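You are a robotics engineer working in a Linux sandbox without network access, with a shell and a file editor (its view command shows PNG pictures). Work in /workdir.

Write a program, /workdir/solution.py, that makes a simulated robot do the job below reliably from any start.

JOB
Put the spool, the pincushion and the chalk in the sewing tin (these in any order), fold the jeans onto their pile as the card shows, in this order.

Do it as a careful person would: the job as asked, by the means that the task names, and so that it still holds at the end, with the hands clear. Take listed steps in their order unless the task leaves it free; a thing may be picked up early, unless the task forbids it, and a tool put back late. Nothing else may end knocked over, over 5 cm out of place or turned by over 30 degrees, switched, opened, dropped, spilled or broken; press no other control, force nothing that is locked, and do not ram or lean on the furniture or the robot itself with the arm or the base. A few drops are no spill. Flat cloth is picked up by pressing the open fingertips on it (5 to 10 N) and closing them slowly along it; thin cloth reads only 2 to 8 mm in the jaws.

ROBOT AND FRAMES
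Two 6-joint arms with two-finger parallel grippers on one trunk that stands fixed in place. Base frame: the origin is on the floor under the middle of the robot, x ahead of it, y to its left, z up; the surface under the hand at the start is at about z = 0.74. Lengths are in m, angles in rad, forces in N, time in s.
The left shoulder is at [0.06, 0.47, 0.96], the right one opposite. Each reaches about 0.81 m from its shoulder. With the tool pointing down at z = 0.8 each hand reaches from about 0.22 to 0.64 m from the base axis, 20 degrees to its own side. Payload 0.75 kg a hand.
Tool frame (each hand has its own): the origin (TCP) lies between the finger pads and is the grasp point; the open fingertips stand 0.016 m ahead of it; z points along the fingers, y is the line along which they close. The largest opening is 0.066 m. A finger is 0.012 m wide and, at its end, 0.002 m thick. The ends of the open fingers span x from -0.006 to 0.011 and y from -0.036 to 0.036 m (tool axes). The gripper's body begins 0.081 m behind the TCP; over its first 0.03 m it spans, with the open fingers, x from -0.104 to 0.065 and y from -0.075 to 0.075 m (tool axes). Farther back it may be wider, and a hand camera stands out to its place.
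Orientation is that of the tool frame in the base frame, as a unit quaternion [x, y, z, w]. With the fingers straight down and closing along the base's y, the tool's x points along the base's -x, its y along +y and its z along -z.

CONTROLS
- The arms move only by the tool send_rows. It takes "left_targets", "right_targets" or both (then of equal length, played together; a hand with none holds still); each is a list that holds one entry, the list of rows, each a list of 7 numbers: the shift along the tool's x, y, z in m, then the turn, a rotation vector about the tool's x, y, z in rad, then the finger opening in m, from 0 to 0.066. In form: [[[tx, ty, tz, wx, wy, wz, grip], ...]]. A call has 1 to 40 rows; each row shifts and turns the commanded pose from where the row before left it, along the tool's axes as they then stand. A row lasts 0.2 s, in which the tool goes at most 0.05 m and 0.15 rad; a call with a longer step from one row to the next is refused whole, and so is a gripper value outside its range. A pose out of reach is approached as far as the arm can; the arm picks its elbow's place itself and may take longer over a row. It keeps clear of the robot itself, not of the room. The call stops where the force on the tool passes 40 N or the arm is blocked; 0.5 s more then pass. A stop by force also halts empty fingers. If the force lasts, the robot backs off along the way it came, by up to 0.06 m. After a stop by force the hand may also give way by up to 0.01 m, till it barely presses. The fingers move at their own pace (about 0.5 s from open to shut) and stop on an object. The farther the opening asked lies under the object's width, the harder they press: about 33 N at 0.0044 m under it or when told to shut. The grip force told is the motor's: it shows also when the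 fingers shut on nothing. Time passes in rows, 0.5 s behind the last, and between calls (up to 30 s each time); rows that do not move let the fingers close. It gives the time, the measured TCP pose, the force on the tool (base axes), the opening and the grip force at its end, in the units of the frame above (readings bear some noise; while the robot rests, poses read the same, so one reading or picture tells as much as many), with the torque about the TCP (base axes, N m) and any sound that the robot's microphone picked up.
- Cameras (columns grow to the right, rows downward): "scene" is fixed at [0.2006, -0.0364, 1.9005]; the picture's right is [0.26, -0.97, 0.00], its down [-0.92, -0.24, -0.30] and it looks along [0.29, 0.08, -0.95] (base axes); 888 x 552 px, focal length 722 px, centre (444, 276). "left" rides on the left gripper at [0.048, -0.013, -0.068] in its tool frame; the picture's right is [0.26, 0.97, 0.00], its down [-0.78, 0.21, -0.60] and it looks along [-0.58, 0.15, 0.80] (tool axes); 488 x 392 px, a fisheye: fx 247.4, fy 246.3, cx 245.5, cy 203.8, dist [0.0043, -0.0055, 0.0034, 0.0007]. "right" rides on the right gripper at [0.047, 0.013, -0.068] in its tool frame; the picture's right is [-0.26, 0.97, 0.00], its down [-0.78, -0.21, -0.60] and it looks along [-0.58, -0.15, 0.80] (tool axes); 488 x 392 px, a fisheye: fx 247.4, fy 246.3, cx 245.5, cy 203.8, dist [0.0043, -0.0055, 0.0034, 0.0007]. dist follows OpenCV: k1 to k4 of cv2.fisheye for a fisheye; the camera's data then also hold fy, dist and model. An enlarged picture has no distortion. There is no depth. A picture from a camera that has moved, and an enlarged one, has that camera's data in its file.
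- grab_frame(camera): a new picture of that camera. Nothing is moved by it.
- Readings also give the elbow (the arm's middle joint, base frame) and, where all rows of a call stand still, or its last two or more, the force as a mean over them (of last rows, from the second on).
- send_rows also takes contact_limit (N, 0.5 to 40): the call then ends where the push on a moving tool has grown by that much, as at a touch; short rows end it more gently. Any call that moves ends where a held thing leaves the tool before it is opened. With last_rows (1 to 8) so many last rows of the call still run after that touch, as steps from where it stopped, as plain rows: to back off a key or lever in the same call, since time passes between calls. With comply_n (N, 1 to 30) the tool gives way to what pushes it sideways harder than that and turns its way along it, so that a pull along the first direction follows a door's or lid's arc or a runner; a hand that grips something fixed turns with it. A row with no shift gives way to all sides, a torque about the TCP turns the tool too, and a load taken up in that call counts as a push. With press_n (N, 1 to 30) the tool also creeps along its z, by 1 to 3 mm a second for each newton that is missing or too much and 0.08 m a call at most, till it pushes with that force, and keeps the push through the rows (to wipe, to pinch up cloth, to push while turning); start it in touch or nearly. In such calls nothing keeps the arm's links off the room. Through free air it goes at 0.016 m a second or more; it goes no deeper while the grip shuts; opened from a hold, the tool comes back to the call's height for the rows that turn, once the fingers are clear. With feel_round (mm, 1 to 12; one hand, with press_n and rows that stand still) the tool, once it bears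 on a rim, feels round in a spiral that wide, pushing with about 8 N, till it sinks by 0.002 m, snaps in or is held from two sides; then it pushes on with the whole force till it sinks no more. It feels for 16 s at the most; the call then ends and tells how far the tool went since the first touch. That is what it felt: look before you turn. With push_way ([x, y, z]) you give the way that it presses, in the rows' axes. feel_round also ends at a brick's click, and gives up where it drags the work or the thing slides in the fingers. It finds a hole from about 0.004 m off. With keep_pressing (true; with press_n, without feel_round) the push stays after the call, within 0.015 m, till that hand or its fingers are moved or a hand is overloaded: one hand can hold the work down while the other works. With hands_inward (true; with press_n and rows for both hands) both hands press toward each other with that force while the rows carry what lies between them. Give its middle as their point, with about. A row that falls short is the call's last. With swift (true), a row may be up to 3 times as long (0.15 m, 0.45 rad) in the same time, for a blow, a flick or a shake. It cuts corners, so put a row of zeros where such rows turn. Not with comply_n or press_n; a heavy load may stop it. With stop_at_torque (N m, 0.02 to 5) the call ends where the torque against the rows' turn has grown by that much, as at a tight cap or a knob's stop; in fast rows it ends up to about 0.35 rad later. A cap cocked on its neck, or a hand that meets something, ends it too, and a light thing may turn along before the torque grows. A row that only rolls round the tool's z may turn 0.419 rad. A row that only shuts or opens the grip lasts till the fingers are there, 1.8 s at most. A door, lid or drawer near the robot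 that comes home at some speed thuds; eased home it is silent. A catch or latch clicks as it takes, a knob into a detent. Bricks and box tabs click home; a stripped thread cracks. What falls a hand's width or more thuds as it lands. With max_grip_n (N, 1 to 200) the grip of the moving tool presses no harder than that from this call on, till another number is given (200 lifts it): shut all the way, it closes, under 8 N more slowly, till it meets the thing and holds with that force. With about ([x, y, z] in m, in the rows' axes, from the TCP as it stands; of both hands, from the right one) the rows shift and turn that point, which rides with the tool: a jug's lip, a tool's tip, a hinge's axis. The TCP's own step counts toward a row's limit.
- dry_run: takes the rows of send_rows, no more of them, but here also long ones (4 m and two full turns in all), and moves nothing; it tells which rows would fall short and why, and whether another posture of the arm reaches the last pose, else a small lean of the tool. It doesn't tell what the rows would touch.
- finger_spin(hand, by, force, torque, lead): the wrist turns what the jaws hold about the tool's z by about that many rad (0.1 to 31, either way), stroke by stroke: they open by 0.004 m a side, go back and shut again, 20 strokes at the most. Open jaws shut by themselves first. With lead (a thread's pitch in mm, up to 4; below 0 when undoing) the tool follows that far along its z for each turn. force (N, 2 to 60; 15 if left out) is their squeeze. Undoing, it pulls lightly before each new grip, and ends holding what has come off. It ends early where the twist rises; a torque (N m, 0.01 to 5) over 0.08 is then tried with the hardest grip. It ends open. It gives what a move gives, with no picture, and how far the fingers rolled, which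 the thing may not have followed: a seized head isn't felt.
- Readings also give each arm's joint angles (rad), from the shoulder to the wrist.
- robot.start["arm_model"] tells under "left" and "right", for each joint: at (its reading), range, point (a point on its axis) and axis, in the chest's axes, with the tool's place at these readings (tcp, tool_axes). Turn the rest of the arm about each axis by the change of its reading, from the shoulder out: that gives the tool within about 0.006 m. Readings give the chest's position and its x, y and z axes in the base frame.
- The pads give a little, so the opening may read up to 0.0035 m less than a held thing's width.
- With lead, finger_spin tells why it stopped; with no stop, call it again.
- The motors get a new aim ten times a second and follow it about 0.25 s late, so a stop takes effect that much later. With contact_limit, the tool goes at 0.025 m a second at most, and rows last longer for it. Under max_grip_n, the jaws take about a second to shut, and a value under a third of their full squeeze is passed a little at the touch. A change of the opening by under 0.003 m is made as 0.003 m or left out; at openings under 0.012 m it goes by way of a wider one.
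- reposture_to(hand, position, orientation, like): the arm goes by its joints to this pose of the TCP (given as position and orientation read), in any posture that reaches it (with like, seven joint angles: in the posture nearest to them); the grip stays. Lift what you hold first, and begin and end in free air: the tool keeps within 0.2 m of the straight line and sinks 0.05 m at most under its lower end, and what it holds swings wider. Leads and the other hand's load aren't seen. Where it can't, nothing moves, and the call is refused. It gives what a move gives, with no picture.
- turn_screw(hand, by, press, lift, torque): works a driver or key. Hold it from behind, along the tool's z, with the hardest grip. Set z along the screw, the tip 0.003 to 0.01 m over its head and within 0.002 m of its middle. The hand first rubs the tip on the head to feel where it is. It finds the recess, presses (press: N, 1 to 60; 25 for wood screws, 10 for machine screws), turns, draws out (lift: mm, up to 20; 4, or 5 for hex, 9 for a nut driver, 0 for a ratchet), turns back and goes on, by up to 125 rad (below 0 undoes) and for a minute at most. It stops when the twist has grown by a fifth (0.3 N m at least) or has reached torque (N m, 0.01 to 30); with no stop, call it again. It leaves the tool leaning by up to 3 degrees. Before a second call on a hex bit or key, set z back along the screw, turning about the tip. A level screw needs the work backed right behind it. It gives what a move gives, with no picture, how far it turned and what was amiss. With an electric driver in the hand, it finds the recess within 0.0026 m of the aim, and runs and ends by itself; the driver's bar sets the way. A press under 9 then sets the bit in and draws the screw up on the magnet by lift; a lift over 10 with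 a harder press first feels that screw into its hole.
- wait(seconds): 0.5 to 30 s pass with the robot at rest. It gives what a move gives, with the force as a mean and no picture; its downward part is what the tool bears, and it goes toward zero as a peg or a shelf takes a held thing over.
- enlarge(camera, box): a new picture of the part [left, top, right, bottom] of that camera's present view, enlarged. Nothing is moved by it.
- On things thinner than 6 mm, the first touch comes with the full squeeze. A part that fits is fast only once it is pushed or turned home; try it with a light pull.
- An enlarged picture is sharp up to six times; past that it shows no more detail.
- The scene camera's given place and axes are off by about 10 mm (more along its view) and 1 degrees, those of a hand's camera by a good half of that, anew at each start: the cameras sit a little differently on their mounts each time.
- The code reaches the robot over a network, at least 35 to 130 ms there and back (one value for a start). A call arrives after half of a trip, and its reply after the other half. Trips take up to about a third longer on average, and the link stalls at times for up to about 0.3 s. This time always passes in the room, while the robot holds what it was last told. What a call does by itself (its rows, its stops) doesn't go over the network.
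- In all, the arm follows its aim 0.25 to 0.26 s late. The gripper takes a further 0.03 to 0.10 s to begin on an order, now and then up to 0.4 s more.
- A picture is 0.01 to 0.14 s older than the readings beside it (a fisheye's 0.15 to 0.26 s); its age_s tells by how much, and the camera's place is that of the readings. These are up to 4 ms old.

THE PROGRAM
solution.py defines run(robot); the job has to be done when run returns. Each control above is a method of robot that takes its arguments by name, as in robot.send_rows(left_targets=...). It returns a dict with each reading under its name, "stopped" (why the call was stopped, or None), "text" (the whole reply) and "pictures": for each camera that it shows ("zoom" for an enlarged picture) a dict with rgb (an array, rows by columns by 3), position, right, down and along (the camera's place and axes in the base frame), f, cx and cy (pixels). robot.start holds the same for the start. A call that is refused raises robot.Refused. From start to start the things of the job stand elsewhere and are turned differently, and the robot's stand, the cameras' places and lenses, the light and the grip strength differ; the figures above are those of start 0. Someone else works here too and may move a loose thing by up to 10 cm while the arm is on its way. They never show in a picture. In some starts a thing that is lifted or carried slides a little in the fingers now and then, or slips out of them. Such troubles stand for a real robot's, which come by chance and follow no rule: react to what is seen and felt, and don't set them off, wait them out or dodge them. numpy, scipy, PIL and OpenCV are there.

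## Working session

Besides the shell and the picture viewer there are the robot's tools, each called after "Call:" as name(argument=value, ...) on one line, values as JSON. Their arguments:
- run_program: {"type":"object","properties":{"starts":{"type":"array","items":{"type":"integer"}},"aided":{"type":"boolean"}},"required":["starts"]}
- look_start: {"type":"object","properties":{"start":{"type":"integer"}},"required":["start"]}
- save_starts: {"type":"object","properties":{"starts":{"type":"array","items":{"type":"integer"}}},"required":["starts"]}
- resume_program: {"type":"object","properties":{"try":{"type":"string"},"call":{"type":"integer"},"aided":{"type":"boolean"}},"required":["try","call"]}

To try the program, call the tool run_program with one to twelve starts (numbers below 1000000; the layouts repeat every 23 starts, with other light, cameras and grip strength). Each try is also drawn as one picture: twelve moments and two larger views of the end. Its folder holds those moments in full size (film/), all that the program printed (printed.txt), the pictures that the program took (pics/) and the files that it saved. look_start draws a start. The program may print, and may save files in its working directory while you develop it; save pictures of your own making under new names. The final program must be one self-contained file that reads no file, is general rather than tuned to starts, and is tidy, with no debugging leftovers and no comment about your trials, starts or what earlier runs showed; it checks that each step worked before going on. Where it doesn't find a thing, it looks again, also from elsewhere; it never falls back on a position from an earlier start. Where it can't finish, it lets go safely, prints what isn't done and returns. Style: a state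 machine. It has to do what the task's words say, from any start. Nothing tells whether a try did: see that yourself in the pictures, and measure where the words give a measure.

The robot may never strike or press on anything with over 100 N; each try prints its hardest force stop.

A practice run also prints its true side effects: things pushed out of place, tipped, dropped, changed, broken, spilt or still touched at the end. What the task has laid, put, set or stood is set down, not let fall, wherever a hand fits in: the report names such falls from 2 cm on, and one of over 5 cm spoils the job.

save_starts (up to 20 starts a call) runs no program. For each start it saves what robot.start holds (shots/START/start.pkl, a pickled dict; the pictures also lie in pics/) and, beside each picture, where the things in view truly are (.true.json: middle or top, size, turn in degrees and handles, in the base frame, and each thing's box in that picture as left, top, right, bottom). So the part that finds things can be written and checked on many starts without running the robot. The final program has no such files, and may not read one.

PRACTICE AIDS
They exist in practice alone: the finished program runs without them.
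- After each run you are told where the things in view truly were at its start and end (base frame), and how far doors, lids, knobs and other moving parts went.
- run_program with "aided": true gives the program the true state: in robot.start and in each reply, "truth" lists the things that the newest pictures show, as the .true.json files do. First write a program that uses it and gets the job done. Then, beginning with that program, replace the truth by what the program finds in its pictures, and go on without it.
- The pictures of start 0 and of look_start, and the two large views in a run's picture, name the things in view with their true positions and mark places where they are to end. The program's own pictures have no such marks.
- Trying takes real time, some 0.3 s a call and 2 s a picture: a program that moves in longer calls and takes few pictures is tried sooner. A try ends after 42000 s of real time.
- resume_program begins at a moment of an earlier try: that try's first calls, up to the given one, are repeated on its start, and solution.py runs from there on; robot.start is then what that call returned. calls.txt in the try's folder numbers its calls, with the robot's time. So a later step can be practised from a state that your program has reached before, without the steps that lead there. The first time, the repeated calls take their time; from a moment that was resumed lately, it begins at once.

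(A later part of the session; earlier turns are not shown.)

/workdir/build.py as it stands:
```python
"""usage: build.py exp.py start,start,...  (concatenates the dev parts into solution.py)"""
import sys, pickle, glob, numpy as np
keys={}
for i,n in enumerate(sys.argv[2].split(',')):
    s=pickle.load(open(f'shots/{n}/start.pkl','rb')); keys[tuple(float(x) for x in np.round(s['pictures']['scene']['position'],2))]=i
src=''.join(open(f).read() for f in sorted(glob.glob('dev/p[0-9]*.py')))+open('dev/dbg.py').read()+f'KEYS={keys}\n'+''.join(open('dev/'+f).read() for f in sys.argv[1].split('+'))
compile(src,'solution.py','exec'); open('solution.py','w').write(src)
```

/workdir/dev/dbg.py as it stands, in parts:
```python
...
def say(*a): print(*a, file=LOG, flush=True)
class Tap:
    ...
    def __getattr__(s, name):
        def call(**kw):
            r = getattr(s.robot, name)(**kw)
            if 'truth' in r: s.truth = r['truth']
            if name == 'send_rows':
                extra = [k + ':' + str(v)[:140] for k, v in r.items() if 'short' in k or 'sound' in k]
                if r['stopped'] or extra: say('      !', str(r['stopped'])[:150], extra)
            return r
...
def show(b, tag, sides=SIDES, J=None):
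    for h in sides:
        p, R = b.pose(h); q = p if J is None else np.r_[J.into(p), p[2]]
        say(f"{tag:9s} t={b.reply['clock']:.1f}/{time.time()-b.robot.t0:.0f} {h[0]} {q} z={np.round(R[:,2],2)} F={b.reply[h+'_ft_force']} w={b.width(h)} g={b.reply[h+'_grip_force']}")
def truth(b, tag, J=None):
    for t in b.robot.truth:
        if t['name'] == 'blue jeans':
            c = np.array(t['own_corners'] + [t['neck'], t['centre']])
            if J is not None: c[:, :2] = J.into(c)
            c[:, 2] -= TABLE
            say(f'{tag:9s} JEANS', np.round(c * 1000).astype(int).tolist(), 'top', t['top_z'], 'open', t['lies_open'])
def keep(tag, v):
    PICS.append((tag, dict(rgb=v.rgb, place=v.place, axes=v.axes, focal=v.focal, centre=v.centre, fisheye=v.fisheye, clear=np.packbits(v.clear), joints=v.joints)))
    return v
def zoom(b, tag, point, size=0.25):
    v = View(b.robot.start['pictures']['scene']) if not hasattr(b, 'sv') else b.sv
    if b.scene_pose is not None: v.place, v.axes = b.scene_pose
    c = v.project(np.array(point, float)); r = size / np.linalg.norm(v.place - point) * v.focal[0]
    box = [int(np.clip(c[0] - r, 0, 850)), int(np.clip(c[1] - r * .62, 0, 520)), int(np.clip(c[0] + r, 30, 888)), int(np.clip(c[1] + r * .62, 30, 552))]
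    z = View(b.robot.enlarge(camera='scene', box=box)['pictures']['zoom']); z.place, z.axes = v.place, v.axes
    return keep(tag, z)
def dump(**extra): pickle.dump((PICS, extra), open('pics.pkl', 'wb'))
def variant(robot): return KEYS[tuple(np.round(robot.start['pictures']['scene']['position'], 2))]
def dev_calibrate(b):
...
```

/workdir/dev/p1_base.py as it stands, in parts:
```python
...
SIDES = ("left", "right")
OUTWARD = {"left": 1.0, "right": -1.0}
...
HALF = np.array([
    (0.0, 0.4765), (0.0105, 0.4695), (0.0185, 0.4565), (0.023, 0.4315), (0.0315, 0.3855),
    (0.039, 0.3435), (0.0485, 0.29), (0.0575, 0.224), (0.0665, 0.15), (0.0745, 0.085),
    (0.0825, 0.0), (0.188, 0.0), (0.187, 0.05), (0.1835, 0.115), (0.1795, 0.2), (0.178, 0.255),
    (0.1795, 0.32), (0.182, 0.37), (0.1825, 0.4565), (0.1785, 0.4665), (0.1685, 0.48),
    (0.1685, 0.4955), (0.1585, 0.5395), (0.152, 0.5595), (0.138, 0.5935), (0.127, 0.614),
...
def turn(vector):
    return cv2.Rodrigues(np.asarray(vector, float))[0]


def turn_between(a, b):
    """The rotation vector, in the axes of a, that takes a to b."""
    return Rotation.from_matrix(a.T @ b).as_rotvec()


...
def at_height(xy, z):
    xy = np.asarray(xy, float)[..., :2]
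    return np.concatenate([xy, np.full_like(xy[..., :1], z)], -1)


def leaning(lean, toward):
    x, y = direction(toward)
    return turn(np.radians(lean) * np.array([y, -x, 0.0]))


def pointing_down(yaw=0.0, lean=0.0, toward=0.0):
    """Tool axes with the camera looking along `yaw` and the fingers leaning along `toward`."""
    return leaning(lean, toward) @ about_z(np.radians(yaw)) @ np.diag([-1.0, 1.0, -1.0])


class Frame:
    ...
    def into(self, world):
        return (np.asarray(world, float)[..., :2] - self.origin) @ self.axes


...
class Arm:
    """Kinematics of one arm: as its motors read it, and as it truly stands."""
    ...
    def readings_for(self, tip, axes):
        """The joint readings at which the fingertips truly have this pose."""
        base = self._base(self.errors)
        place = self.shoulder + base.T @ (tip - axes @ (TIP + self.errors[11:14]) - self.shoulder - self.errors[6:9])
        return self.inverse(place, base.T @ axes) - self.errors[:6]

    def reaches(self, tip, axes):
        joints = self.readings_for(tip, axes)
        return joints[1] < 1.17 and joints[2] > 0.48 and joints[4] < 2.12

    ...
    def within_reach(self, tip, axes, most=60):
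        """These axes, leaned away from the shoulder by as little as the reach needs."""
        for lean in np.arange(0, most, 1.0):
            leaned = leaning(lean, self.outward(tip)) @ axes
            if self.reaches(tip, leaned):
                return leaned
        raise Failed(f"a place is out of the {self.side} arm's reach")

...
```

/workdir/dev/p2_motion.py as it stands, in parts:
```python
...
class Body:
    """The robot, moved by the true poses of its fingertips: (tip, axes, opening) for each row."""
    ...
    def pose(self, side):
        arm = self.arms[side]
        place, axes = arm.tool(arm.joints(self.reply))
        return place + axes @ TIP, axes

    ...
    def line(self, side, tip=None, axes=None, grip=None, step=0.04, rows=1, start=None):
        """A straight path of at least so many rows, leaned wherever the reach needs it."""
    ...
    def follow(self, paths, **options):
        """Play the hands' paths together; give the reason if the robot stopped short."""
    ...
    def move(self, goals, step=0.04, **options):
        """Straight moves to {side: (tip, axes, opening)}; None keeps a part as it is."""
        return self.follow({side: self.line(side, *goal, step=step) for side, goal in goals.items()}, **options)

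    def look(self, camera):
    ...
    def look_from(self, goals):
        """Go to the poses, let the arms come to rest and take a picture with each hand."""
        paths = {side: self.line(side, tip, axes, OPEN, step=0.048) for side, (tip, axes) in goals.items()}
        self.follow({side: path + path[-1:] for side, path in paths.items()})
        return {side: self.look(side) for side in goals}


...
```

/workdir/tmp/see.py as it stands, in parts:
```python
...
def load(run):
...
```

View /workdir/tmp/t.png

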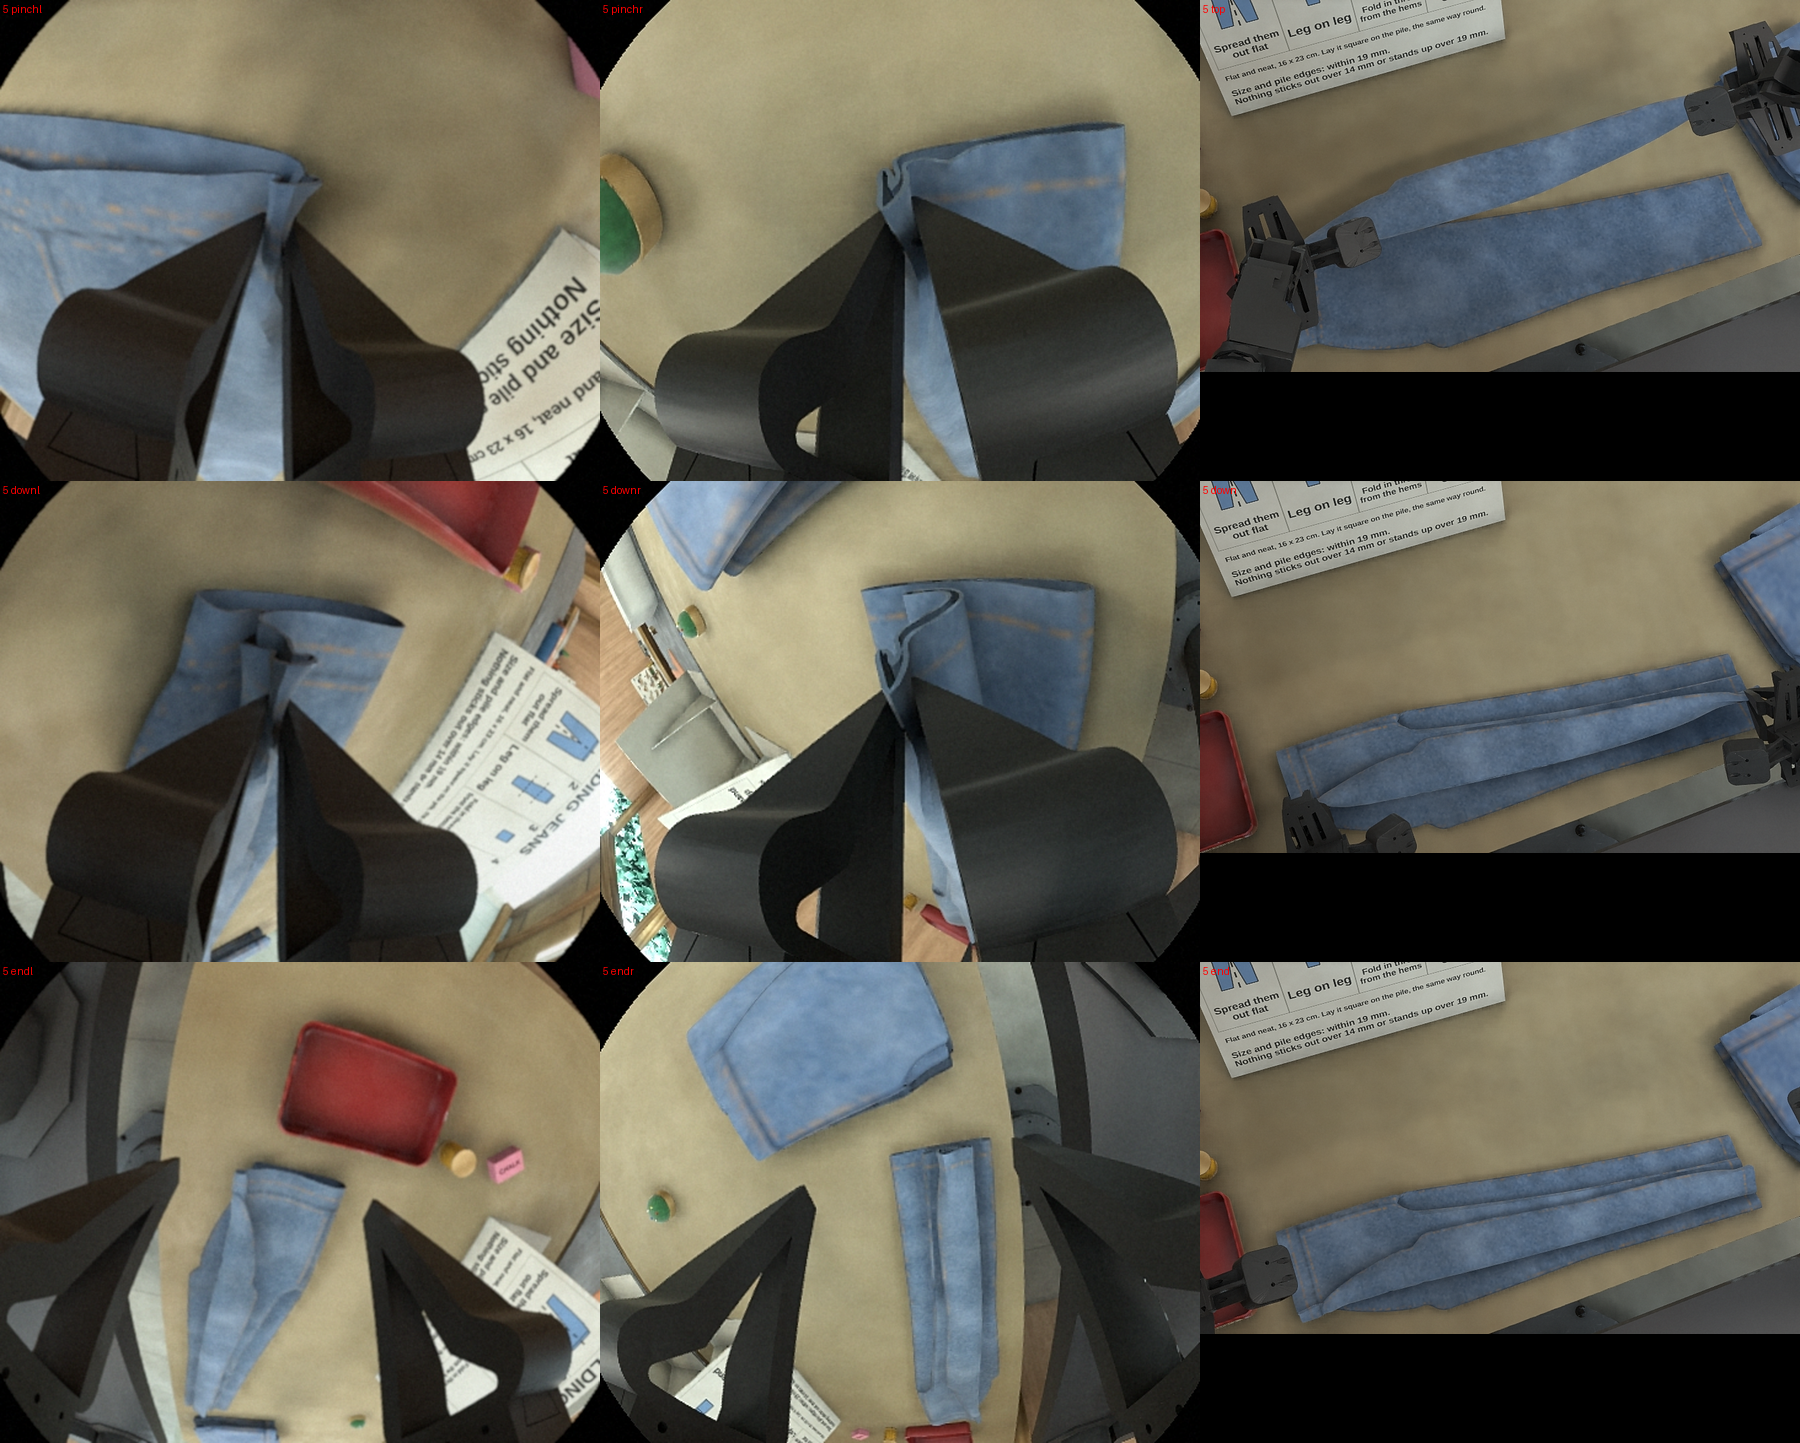

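```bash
cd /workdir && cat > tmp/q.py <<'EOF'
import pickle
exec(open('dev/p1_base.py').read())
s=pickle.load(open('shots/5/start.pkl','rb'))
for j in s['arm_model']['right']['joints'] if 'joints' in s['arm_model']['right'] else s['arm_model']['right']: print(j)
a=Arm('right',s)
for tip,lean in (((0.295,-0.255,0.75),35),((0.295,-0.255,0.7937),35),((0.295,-0.255,0.75),0),((0.22,-0.255,0.75),0),((0.22,-0.255,0.75),35)):
    R=leaning(lean,0)@pointing_down(90)
    j=a.readings_for(np.array(tip),R); print(tip,lean,np.round(j,2))
print(s['text'][:1500])
EOF
python3 tmp/q.py; grep -h "down2\|open " runs/006_start*/log.txt | grep -v JEANS | cut -c1-130
```

```text
at
range
point
axis
slides
tcp
tool_axes
(0.295, -0.255, 0.75) 35 [ 1.1   0.38  2.5  -1.65  0.54  1.1 ]
(0.295, -0.255, 0.7937) 35 [ 1.1   0.2   2.51 -1.36  0.55  0.77]
(0.295, -0.255, 0.75) 0 [ 0.75  0.36  2.23  0.    0.56 -0.82]
(0.22, -0.255, 0.75) 0 [ 0.94  0.26  2.42  0.    0.46 -0.63]
(0.22, -0.255, 0.75) 35 [ 1.41  0.35  2.59 -1.44  0.61  1.22]
clock: 0.0
left_position: [0.3408, 0.3099, 1.0039]
left_orientation: [0.002, 1.0, 0.003, -0.006]
left_ft_force: [0.0, -0.1, -0.3]
left_wrist_torque: [-0.01, -0.01, -0.02]
left_gripper_width: 0.066
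left_grip_force: 0.0
left_joint angles: [0.518, -0.091, 0.0, 1.866, 0.0, 1.382, 0.515]
left_elbow: [0.088, 0.454, 1.2641]
right_position: [0.2888, -0.0003, 1.0407]
right_orientation: [-0.002, 1.0, -0.008, -0.003]
right_ft_force: [-0.2, -1.4, -0.4]
right_wrist_torque: [-0.03, 0.0, 0.01]
right_gripper_width: 0.066
right_grip_force: 0.0
right_joint angles: [1.117, 0.707, 0.0, 0.559, 0.002, 1.895, 1.114]
right_elbow: [0.1651, -0.2541, 1.15]
chest position: [-0.0001, -0.0001, 0.96]
chest axes: [[1.0, -0.0004, 0.0], [0.0004, 1.0, 0.0], [0.0, 0.0, 1.0]]
down2     t=40.4/310 l [-0.0766  0.6131  0.759 ] z=[ 0.61 -0.01 -0.79] F=[0.6, -1.2, 3.1] w=0.0068 g=6.5
down2     t=40.4/310 r [-0.1339  0.0198  0.7619] z=[ 0.61  0.03 -0.79] F=[3.2, 2.5, 2.8] w=0.0042 g=26.1
open      t=41.9/354 l [-0.0826  0.6164  0.7579] z=[ 0.6 -0.  -0.8] F=[3.3, -2.5, -6.6] w=0.011 g=0.6
open      t=41.9/354 r [-0.1337  0.02    0.7618] z=[ 0.61  0.03 -0.79] F=[3.5, 2.3, 3.8] w=0.0113 g=0.1
down2     t=44.0/399 l [-0.0741  0.6137  0.759 ] z=[ 0.02 -0.02 -1.  ] F=[2.1, -1.2, 3.2] w=0.0074 g=4.0
down2     t=44.0/399 r [-0.1332  0.0241  0.7598] z=[ 0.04  0.02 -1.  ] F=[2.0, 1.6, 2.4] w=0.0043 g=31.1
open      t=46.1/438 l [-0.1098  0.6156  0.8054] z=[ 0.01 -0.01 -1.  ] F=[4.9, -3.3, -3.5] w=0.0455 g=0.0
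open      t=46.1/438 r [-0.1694  0.0218  0.808 ] z=[ 0.03  0.01 -1.  ] F=[4.0, 2.4, -4.4] w=0.0452 g=0.0
down2     t=39.2/303 l [-0.0626  0.615   0.7583] z=[ 0.61 -0.01 -0.79] F=[-0.8, 0.5, 3.1] w=0.0076 g=11.7
down2     t=39.2/303 r [-0.1227  0.0221  0.7585] z=[ 0.61  0.03 -0.79] F=[0.7, 2.3, 2.7] w=0.0043 g=30.3
open      t=40.9/345 l [-0.0838  0.6177  0.7679] z=[ 0.6   0.01 -0.8 ] F=[4.1, -2.8, -5.8] w=0.0446 g=0.0
open      t=40.9/345 r [-0.141   0.0189  0.7673] z=[ 0.6   0.02 -0.8 ] F=[3.4, 2.9, -6.2] w=0.0456 g=0.1
down2     t=41.8/281 l [-0.0751  0.6141  0.7598] z=[ 0.61 -0.01 -0.79] F=[1.2, -0.7, 3.3] w=0.0062 g=10.8
down2     t=41.8/281 r [-0.1325  0.0188  0.7595] z=[ 0.62  0.01 -0.79] F=[5.2, -0.1, 7.9] w=0.0042 g=29.8
open      t=43.3/324 l [-0.0845  0.6184  0.7614] z=[ 0.61  0.   -0.79] F=[3.0, -4.2, -5.6] w=0.0222 g=0.0
open      t=43.3/324 r [-0.1326  0.0176  0.7599] z=[ 0.62  0.01 -0.78] F=[11.8, 0.9, -5.1] w=0.0222 g=0.0
down2     t=50.5/487 l [-0.121   0.6062  0.7691] z=[ 0.6   0.01 -0.8 ] F=[2.7, -1.3, 3.7] w=0.0053 g=5.5
down2     t=50.5/487 r [-0.1679  0.0372  0.8025] z=[ 0.67  0.09 -0.73] F=[0.6, 2.0, 3.0] w=0.0023 g=32.9
open      t=52.8/507 l [-0.156   0.6066  0.8316] z=[ 0.6   0.01 -0.8 ] F=[3.2, -3.5, -3.5] w=0.0446 g=0.0
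open      t=52.8/507 r [-0.2038  0.0295  0.8607] z=[ 0.67  0.08 -0.74] F=[1.0, -0.3, -6.0] w=0.0449 g=0.1
down2     t=39.5/285 l [-0.124   0.6088  0.7597] z=[ 0.03 -0.02 -1.  ] F=[0.4, 0.1, 3.4] w=0.0 g=25.9
down2     t=39.5/285 r [-0.1731  0.0314  0.7585] z=[ 0.09  0.02 -1.  ] F=[2.3, 1.8, 3.3] w=0.0042 g=33.4
open      t=41.7/340 l [-0.1594  0.6116  0.8069] z=[ 0.03 -0.01 -1.  ] F=[4.6, -3.7, -4.0] w=0.0449 g=0.0
open      t=41.7/340 r [-0.2096  0.0309  0.8085] z=[ 0.08  0.01 -1.  ] F=[3.4, 2.8, -3.2] w=0.0452 g=0.0
down2     t=46.2/417 l [-0.0717  0.6166  0.774 ] z=[ 0.6  -0.03 -0.8 ] F=[0.6, -0.4, 3.1] w=0.0066 g=7.7
down2     t=46.2/417 r [-0.1324  0.0257  0.7898] z=[ 0.59 -0.02 -0.81] F=[0.4, 2.4, 3.3] w=0.0044 g=33.1
open      t=47.8/448 l [-0.0804  0.6181  0.7721] z=[ 0.59 -0.03 -0.81] F=[2.6, -1.3, -6.4] w=0.0112 g=0.2
open      t=47.8/448 r [-0.1331  0.0249  0.789 ] z=[ 0.59 -0.02 -0.81] F=[1.3, 2.5, 2.3] w=0.0115 g=0.0
down2     t=42.3/280 l [-0.0768  0.6167  0.7593] z=[ 0.05 -0.03 -1.  ] F=[0.5, 0.0, 2.6] w=0.0062 g=12.1
down2     t=42.3/280 r [-0.1354  0.0257  0.7603] z=[ 0.05  0.02 -1.  ] F=[1.4, 1.0, 3.7] w=0.0056 g=5.3
open      t=44.8/345 l [-0.1104  0.6155  0.8039] z=[ 0.04 -0.02 -1.  ] F=[6.0, -3.3, -3.9] w=0.0447 g=0.0
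open      t=44.8/345 r [-0.1704  0.0243  0.8114] z=[ 0.04  0.01 -1.  ] F=[3.7, 2.1, -2.8] w=0.0449 g=0.1
down2     t=38.9/257 l [-0.0898  0.6157  0.7588] z=[ 0.04 -0.02 -1.  ] F=[1.4, -1.6, 3.6] w=0.0046 g=32.7
down2     t=38.9/257 r [-0.1504  0.0208  0.759 ] z=[ 0.07  0.03 -1.  ] F=[1.8, 2.4, 2.7] w=0.0038 g=33.0
open      t=41.0/312 l [-0.1259  0.6178  0.8078] z=[ 0.04 -0.01 -1.  ] F=[4.4, -2.3, -3.3] w=0.0454 g=0.0
open      t=41.0/312 r [-0.1858  0.0168  0.8061] z=[ 0.05  0.02 -1.  ] F=[3.0, 2.7, -4.6] w=0.0454 g=0.1
down2     t=48.4/461 l [-0.0612  0.6154  0.7593] z=[ 0.6  -0.01 -0.8 ] F=[0.7, -0.5, 4.0] w=0.0077 g=9.5
down2     t=48.4/461 r [-0.1229  0.0233  0.7588] z=[ 0.59  0.02 -0.81] F=[-0.3, 0.3, 2.8] w=0.0043 g=31.5
open      t=50.4/491 l [-0.0837  0.6165  0.7678] z=[ 0.59  0.   -0.8 ] F=[4.8, -2.8, -4.4] w=0.0446 g=0.0
open      t=50.4/491 r [-0.1346  0.0195  0.7657] z=[ 0.59  0.01 -0.81] F=[6.1, 3.3, -7.4] w=0.0453 g=0.0
down2     t=42.4/303 l [-0.0772  0.6153  0.7619] z=[ 0.05 -0.02 -1.  ] F=[1.2, -0.3, 3.7] w=0.0065 g=18.4
down2     t=42.4/303 r [-0.1369  0.0223  0.7601] z=[ 0.05  0.02 -1.  ] F=[2.2, 1.2, 2.8] w=0.0063 g=10.6
open      t=45.0/370 l [-0.1128  0.6172  0.8088] z=[ 0.03 -0.01 -1.  ] F=[4.3, -2.6, -2.9] w=0.0452 g=0.1
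open      t=45.0/370 r [-0.173   0.0227  0.8095] z=[ 0.04  0.02 -1.  ] F=[4.8, 3.7, -4.1] w=0.045 g=0.1
down2     t=40.0/258 l [-0.0882  0.6143  0.7734] z=[ 0.61 -0.01 -0.79] F=[0.9, -1.2, 3.9] w=0.0046 g=32.6
down2     t=40.0/258 r [-0.144   0.0242  0.7937] z=[ 0.6   0.03 -0.8 ] F=[2.5, 1.0, 8.4] w=0.0039 g=32.7
open      t=41.5/299 l [-0.0955  0.6157  0.7721] z=[ 0.61 -0.01 -0.8 ] F=[2.8, -3.1, -5.9] w=0.0113 g=0.0
open      t=41.5/299 r [-0.1438  0.0236  0.7944] z=[ 0.61  0.03 -0.79] F=[3.8, 0.8, 6.5] w=0.014 g=0.1
```

```bash
cd /workdir && cat > tmp/q.py <<'EOF'
import json,glob,numpy as np
for n in range(40):
    best={}
    for f in glob.glob(f'shots/{n}/*.true.json')+glob.glob(f'shots/{n}/pics/*.true.json'):
        d=json.load(open(f))
        for t in (d if isinstance(d,list) else d.get('things',d.get('truth',[]))):
            best[t['name']]=t
    if n==0: print(json.dumps(best)[:2500])
    j=best.get('blue jeans')
    if j: print(n,np.round(j['centre'],3),np.round(np.array(j['own_corners'])[:,:2],2).tolist())
EOF
python3 tmp/q.py
```

```text
{"spool": {"name": "spool", "centre": [0.655, 0.392, 0.76], "size": [0.034, 0.034, 0.04], "yaw": 26.0, "tilt": 0, "foot_top_z": [0.74, 0.78], "box": [208, 209, 230, 240]}, "sewing tin": {"name": "sewing tin", "centre": [0.43, 0.42, 0.757], "size": [0.115, 0.17, 0.035], "yaw": -90.0, "tilt": 0, "foot_top_z": [0.74, 0.775], "box": [222, 27, 360, 174]}, "pincushion": {"name": "pincushion", "centre": [0.732, -0.372, 0.757], "size": [0.048, 0.048, 0.034], "yaw": -79.0, "tilt": 0, "foot_top_z": [0.74, 0.774]}, "chalk": {"name": "chalk", "centre": [0.565, 0.421, 0.75], "size": [0.05, 0.032, 0.02], "yaw": -58.0, "tilt": 0, "foot_top_z": [0.74, 0.76], "box": [233, 168, 270, 197]}, "blue jeans": {"name": "blue jeans", "centre":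 [0.47, -0.003, 0.744], "corners": [[0.282, -0.323, 0.749], [0.658, -0.323, 0.749], [0.597, 0.321, 0.748], [0.346, 0.321, 0.751]], "top_z": 0.759, "own_corners": [[0.282, -0.323, 0.749], [0.658, -0.323, 0.749], [0.597, 0.321, 0.748], [0.346, 0.321, 0.751]], "lies_open": 1.0, "neck": [0.47, 0.322, 0.742], "box": [-37, -77, 232, 193]}, "folded jeans": {"name": "folded jeans", "centre": [0.404, -0.476, 0.753], "size": [0.186, 0.241, 0.026], "yaw": -100.0, "tilt": 0, "foot_top_z": [0.738, 0.767]}}
0 [ 0.47  -0.003  0.744] [[0.28, -0.32], [0.66, -0.32], [0.6, 0.32], [0.35, 0.32]]
1 [0.4   0.003 0.744] [[0.23, -0.33], [0.61, -0.3], [0.51, 0.34], [0.26, 0.32]]
2 [ 0.42  -0.003  0.744] [[0.23, -0.32], [0.61, -0.32], [0.55, 0.32], [0.3, 0.32]]
3 [ 0.47  -0.003  0.744] [[0.28, -0.32], [0.66, -0.32], [0.6, 0.32], [0.35, 0.32]]
4 [ 0.469 -0.036  0.744] [[0.27, -0.35], [0.65, -0.36], [0.6, 0.28], [0.36, 0.29]]
5 [0.443 0.038 0.744] [[0.25, -0.28], [0.63, -0.28], [0.57, 0.36], [0.32, 0.36]]
6 [ 0.464 -0.041  0.744] [[0.26, -0.35], [0.64, -0.37], [0.61, 0.28], [0.36, 0.29]]
7 [0.392 0.057 0.744] [[0.18, -0.25], [0.56, -0.27], [0.54, 0.37], [0.29, 0.39]]
8 [0.42  0.097 0.744] [[0.23, -0.22], [0.61, -0.22], [0.55, 0.42], [0.3, 0.42]]
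9 [ 0.402 -0.038  0.744] [[0.2, -0.35], [0.58, -0.36], [0.54, 0.28], [0.29, 0.29]]
10 [0.42  0.047 0.744] [[0.23, -0.27], [0.61, -0.27], [0.55, 0.37], [0.3, 0.37]]
11 [0.485 0.055 0.744] [[0.27, -0.25], [0.65, -0.28], [0.64, 0.37], [0.39, 0.39]]
12 [0.435 0.044 0.744] [[0.25, -0.28], [0.62, -0.28], [0.56, 0.37], [0.31, 0.37]]
13 [ 0.428 -0.002  0.744] [[0.25, -0.33], [0.62, -0.32], [0.55, 0.33], [0.3, 0.32]]
14 [0.47  0.047 0.744] [[0.28, -0.27], [0.66, -0.27], [0.6, 0.37], [0.35, 0.37]]
15 [0.47  0.047 0.744] [[0.28, -0.27], [0.66, -0.27], [0.6, 0.37], [0.35, 0.37]]
16 [0.498 0.049 0.744] [[0.3, -0.26], [0.68, -0.28], [0.63, 0.37], [0.38, 0.38]]
17 [0.444 0.011 0.744] [[0.26, -0.31], [0.64, -0.3], [0.56, 0.34], [0.31, 0.33]]
18 [ 0.434 -0.06   0.744] [[0.25, -0.38], [0.62, -0.38], [0.56, 0.26], [0.31, 0.26]]
19 [0.442 0.051 0.744] [[0.27, -0.28], [0.64, -0.26], [0.56, 0.38], [0.3, 0.37]]
20 [ 0.452 -0.028  0.744] [[0.27, -0.35], [0.64, -0.34], [0.57, 0.3], [0.32, 0.29]]
21 [0.446 0.044 0.744] [[0.24, -0.27], [0.62, -0.28], [0.59, 0.36], [0.34, 0.37]]
22 [ 0.443 -0.046  0.744] [[0.24, -0.36], [0.62, -0.37], [0.58, 0.27], [0.33, 0.28]]
23 [ 0.47  -0.003  0.744] [[0.28, -0.32], [0.66, -0.32], [0.6, 0.32], [0.35, 0.32]]
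24 [0.4   0.003 0.744] [[0.23, -0.33], [0.61, -0.3], [0.51, 0.34], [0.26, 0.32]]
25 [ 0.42  -0.003  0.744] [[0.23, -0.32], [0.61, -0.32], [0.55, 0.32], [0.3, 0.32]]
26 [ 0.47  -0.003  0.744] [[0.28, -0.32], [0.66, -0.32], [0.6, 0.32], [0.35, 0.32]]
27 [ 0.469 -0.036  0.744] [[0.27, -0.35], [0.65, -0.36], [0.6, 0.28], [0.36, 0.29]]
28 [0.443 0.038 0.744] [[0.25, -0.28], [0.63, -0.28], [0.57, 0.36], [0.32, 0.36]]
29 [ 0.464 -0.041  0.744] [[0.26, -0.35], [0.64, -0.37], [0.61, 0.28], [0.36, 0.29]]
30 [0.392 0.057 0.744] [[0.18, -0.25], [0.56, -0.27], [0.54, 0.37], [0.29, 0.39]]
31 [0.42  0.097 0.744] [[0.23, -0.22], [0.61, -0.22], [0.55, 0.42], [0.3, 0.42]]
32 [ 0.402 -0.038  0.744] [[0.2, -0.35], [0.58, -0.36], [0.54, 0.28], [0.29, 0.29]]
33 [0.42  0.047 0.744] [[0.23, -0.27], [0.61, -0.27], [0.55, 0.37], [0.3, 0.37]]
34 [0.485 0.055 0.744] [[0.27, -0.25], [0.65, -0.28], [0.64, 0.37], [0.39, 0.39]]
35 [0.435 0.044 0.744] [[0.25, -0.28], [0.62, -0.28], [0.56, 0.37], [0.31, 0.37]]
36 [ 0.428 -0.002  0.744] [[0.25, -0.33], [0.62, -0.32], [0.55, 0.33], [0.3, 0.32]]
37 [0.47  0.047 0.744] [[0.28, -0.27], [0.66, -0.27], [0.6, 0.37], [0.35, 0.37]]
38 [0.47  0.047 0.744] [[0.28, -0.27], [0.66, -0.27], [0.6, 0.37], [0.35, 0.37]]
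39 [0.498 0.049 0.744] [[0.3, -0.26], [0.68, -0.28], [0.63, 0.37], [0.38, 0.38]]
```

```bash
cd /workdir && python3 - <<'EOF'
s=open('dev/dbg.py').read()
s=s.replace("""                extra = [k + ':' + str(v)[:140] for k, v in r.items() if 'short' in k or 'sound' in k]
""","""                extra = [l[:220] for l in r['text'].split('\\n') if l and not l.startswith(('clock', 'left_', 'right_', 'chest', 'truth'))]
""")
open('dev/dbg.py','w').write(s)
EOF
cat > dev/e4.py <<'EOF'
# left v, inner, opening, end lean, release, kind
VAR=[(.46,.030,.04,35,'out','u'),(.46,.030,.04,0,'sweep','u'),(.52,.030,.04,35,'out','u'),(.52,.030,.04,0,'sweep','u'),
     (.46,.020,.03,35,'out','u'),(.46,.020,.03,0,'sweep','u'),(.56,.030,.04,50,'out','u'),(.46,.030,.04,50,'out','u'),
     (.49,.014,.025,35,'out','u'),(.49,.040,.05,35,'sweep','u'),(.47,.014,.04,40,'out','v'),(.49,.025,.035,20,'sweep','u')]
def edge_at(v):
    o=HALF[11:-1]; return float(np.interp(v,o[:,1],o[:,0]))
def run(robot):
    b=Body(Tap(robot)); lv,inner,w,endtilt,release,kind=VAR[variant(robot)]; say(VAR[variant(robot)])
    try:
        J,_=dev_calibrate(b)
        edge={'left':(edge_at(lv),lv),'right':(0.188,0.03)}
        c={h:np.array([e[0]-inner+(w/2 if kind=='u' else 0),e[1]]) for h,e in edge.items()}
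        W=lambda uv,z: at_height(J.out(uv),z)
        R={}
        for h in SIDES:
            if kind=='u':
                for lean in range(0,45):
                    R[h]=leaning(lean,J.yaw-90*OUTWARD[h])@pointing_down(J.yaw-90*OUTWARD[h])
                    if b.arms[h].reaches(W(c[h],0.74),R[h]): break
                else: R[h]=pointing_down(J.yaw-90*OUTWARD[h])
            else: R[h]=pointing_down(J.yaw)
        b.move({h:(W(c[h],0.785),R[h],w) for h in SIDES}); show(b,'hover',J=J)
        b.move({h:(W(c[h],0.752),R[h],w) for h in SIDES},step=0.012); show(b,'near',J=J); say('  aim',c)
        b.follow({h:b.line(h,rows=4) for h in SIDES},press_n=6); show(b,'press',J=J)
        sh=np.r_[J.axes[:,0]*-(w-0.006)/2*(kind=='u'),0]
        paths={h:b.line(h,b.pose(h)[0]+sh,grip=0.0,rows=6) for h in SIDES}
        b.follow({h:p+p[-1:] for h,p in paths.items()},press_n=6); show(b,'pinch',J=J)
        for h in SIDES: keep('pinch'+h[0],b.look(h))
        truth(b,'pinch',J)
        g={h:J.into(b.pose(h)[0]) for h in SIDES}; R0={h:b.pose(h)[1] for h in SIDES}
        R1={h:leaning(endtilt,J.yaw)@pointing_down(J.yaw-90*OUTWARD[h]*(kind=='u')) for h in SIDES}
        mat={h:edge[h][0]-inner for h in SIDES}
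        prof={'left':[(1,0.012),(.8,.4),(.4,.72),(0,.75),(-.4,.55),(-.75,.30),(-1,.10)],
              'right':[(1,0.012),(.8,.35),(.5,.62),(.1,.60),(-.35,.42),(-.75,.25),(-1,.10)]}
        def arc(h,t):
            k=np.array(prof[h]); s=np.linspace(0,1,len(k)); r=g[h][0]+(mat[h]-g[h][0])*t
            P=W((r*np.interp(t,s,k[:,0]),g[h][1]),0.745+0.008*min(1,6*t)*(1-t)+r*np.interp(t,s,k[:,1]))
            return P,b.arms[h].within_reach(P,R0[h]@turn(t*turn_between(R0[h],R1[h]))),0.0
        b.follow({h:[arc(h,t) for t in np.arange(1,7)/12] for h in SIDES}); show(b,'top',J=J)
        zoom(b,'top',W((0,0.32),0.76),0.42); truth(b,'top',J)
        b.follow({h:[arc(h,t) for t in np.arange(7,13)/12]+[(W((-mat[h],g[h][1]),0.750),arc(h,1)[1],0.0)] for h in SIDES}); show(b,'down',J=J)
        for h in SIDES: keep('down'+h[0],b.look(h))
        zoom(b,'down',W((0,0.32),0.76),0.42); truth(b,'down',J)
        out=np.r_[-J.axes[:,0],0]; paths={}
        for h in SIDES:
            p,Rr=b.pose(h); y=Rr[:,1]*np.sign(Rr[:,1]@-out)
            paths[h]=[(p+(y*0.012 if kind=='u' else 0),Rr,0.03)]
        b.follow(paths); show(b,'open',J=J)
        for h in SIDES: keep('open'+h[0],b.look(h))
        for h in SIDES:
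            p,Rr=b.pose(h)
            if release=='sweep': paths[h]=b.line(h,p+out*0.06-[0,0,0.004],rows=4)
            else: paths[h]=b.line(h,p+out*0.04+[0,0,0.004],rows=3)
            paths[h]+=b.line(h,paths[h][-1][0]+[0,0,0.06],rows=2,start=paths[h][-1])
        b.follow(paths); show(b,'away',J=J)
        vs=b.look_from({'left':(W((-0.10,0.66),0.97),pointing_down(-90,8,90)),'right':(W((-0.12,-0.05),0.97),pointing_down(90,8,-90))})
        for h in SIDES: keep('end'+h[0],vs[h])
        zoom(b,'end',W((0,0.32),0.76),0.42); truth(b,'end',J)
    finally:
        dump(J=(J.origin,J.yaw))
EOF
python3 build.py e4.py 0,3,4,6,14,15,23,26,27,29,37,38
```

```text
(no output)
```

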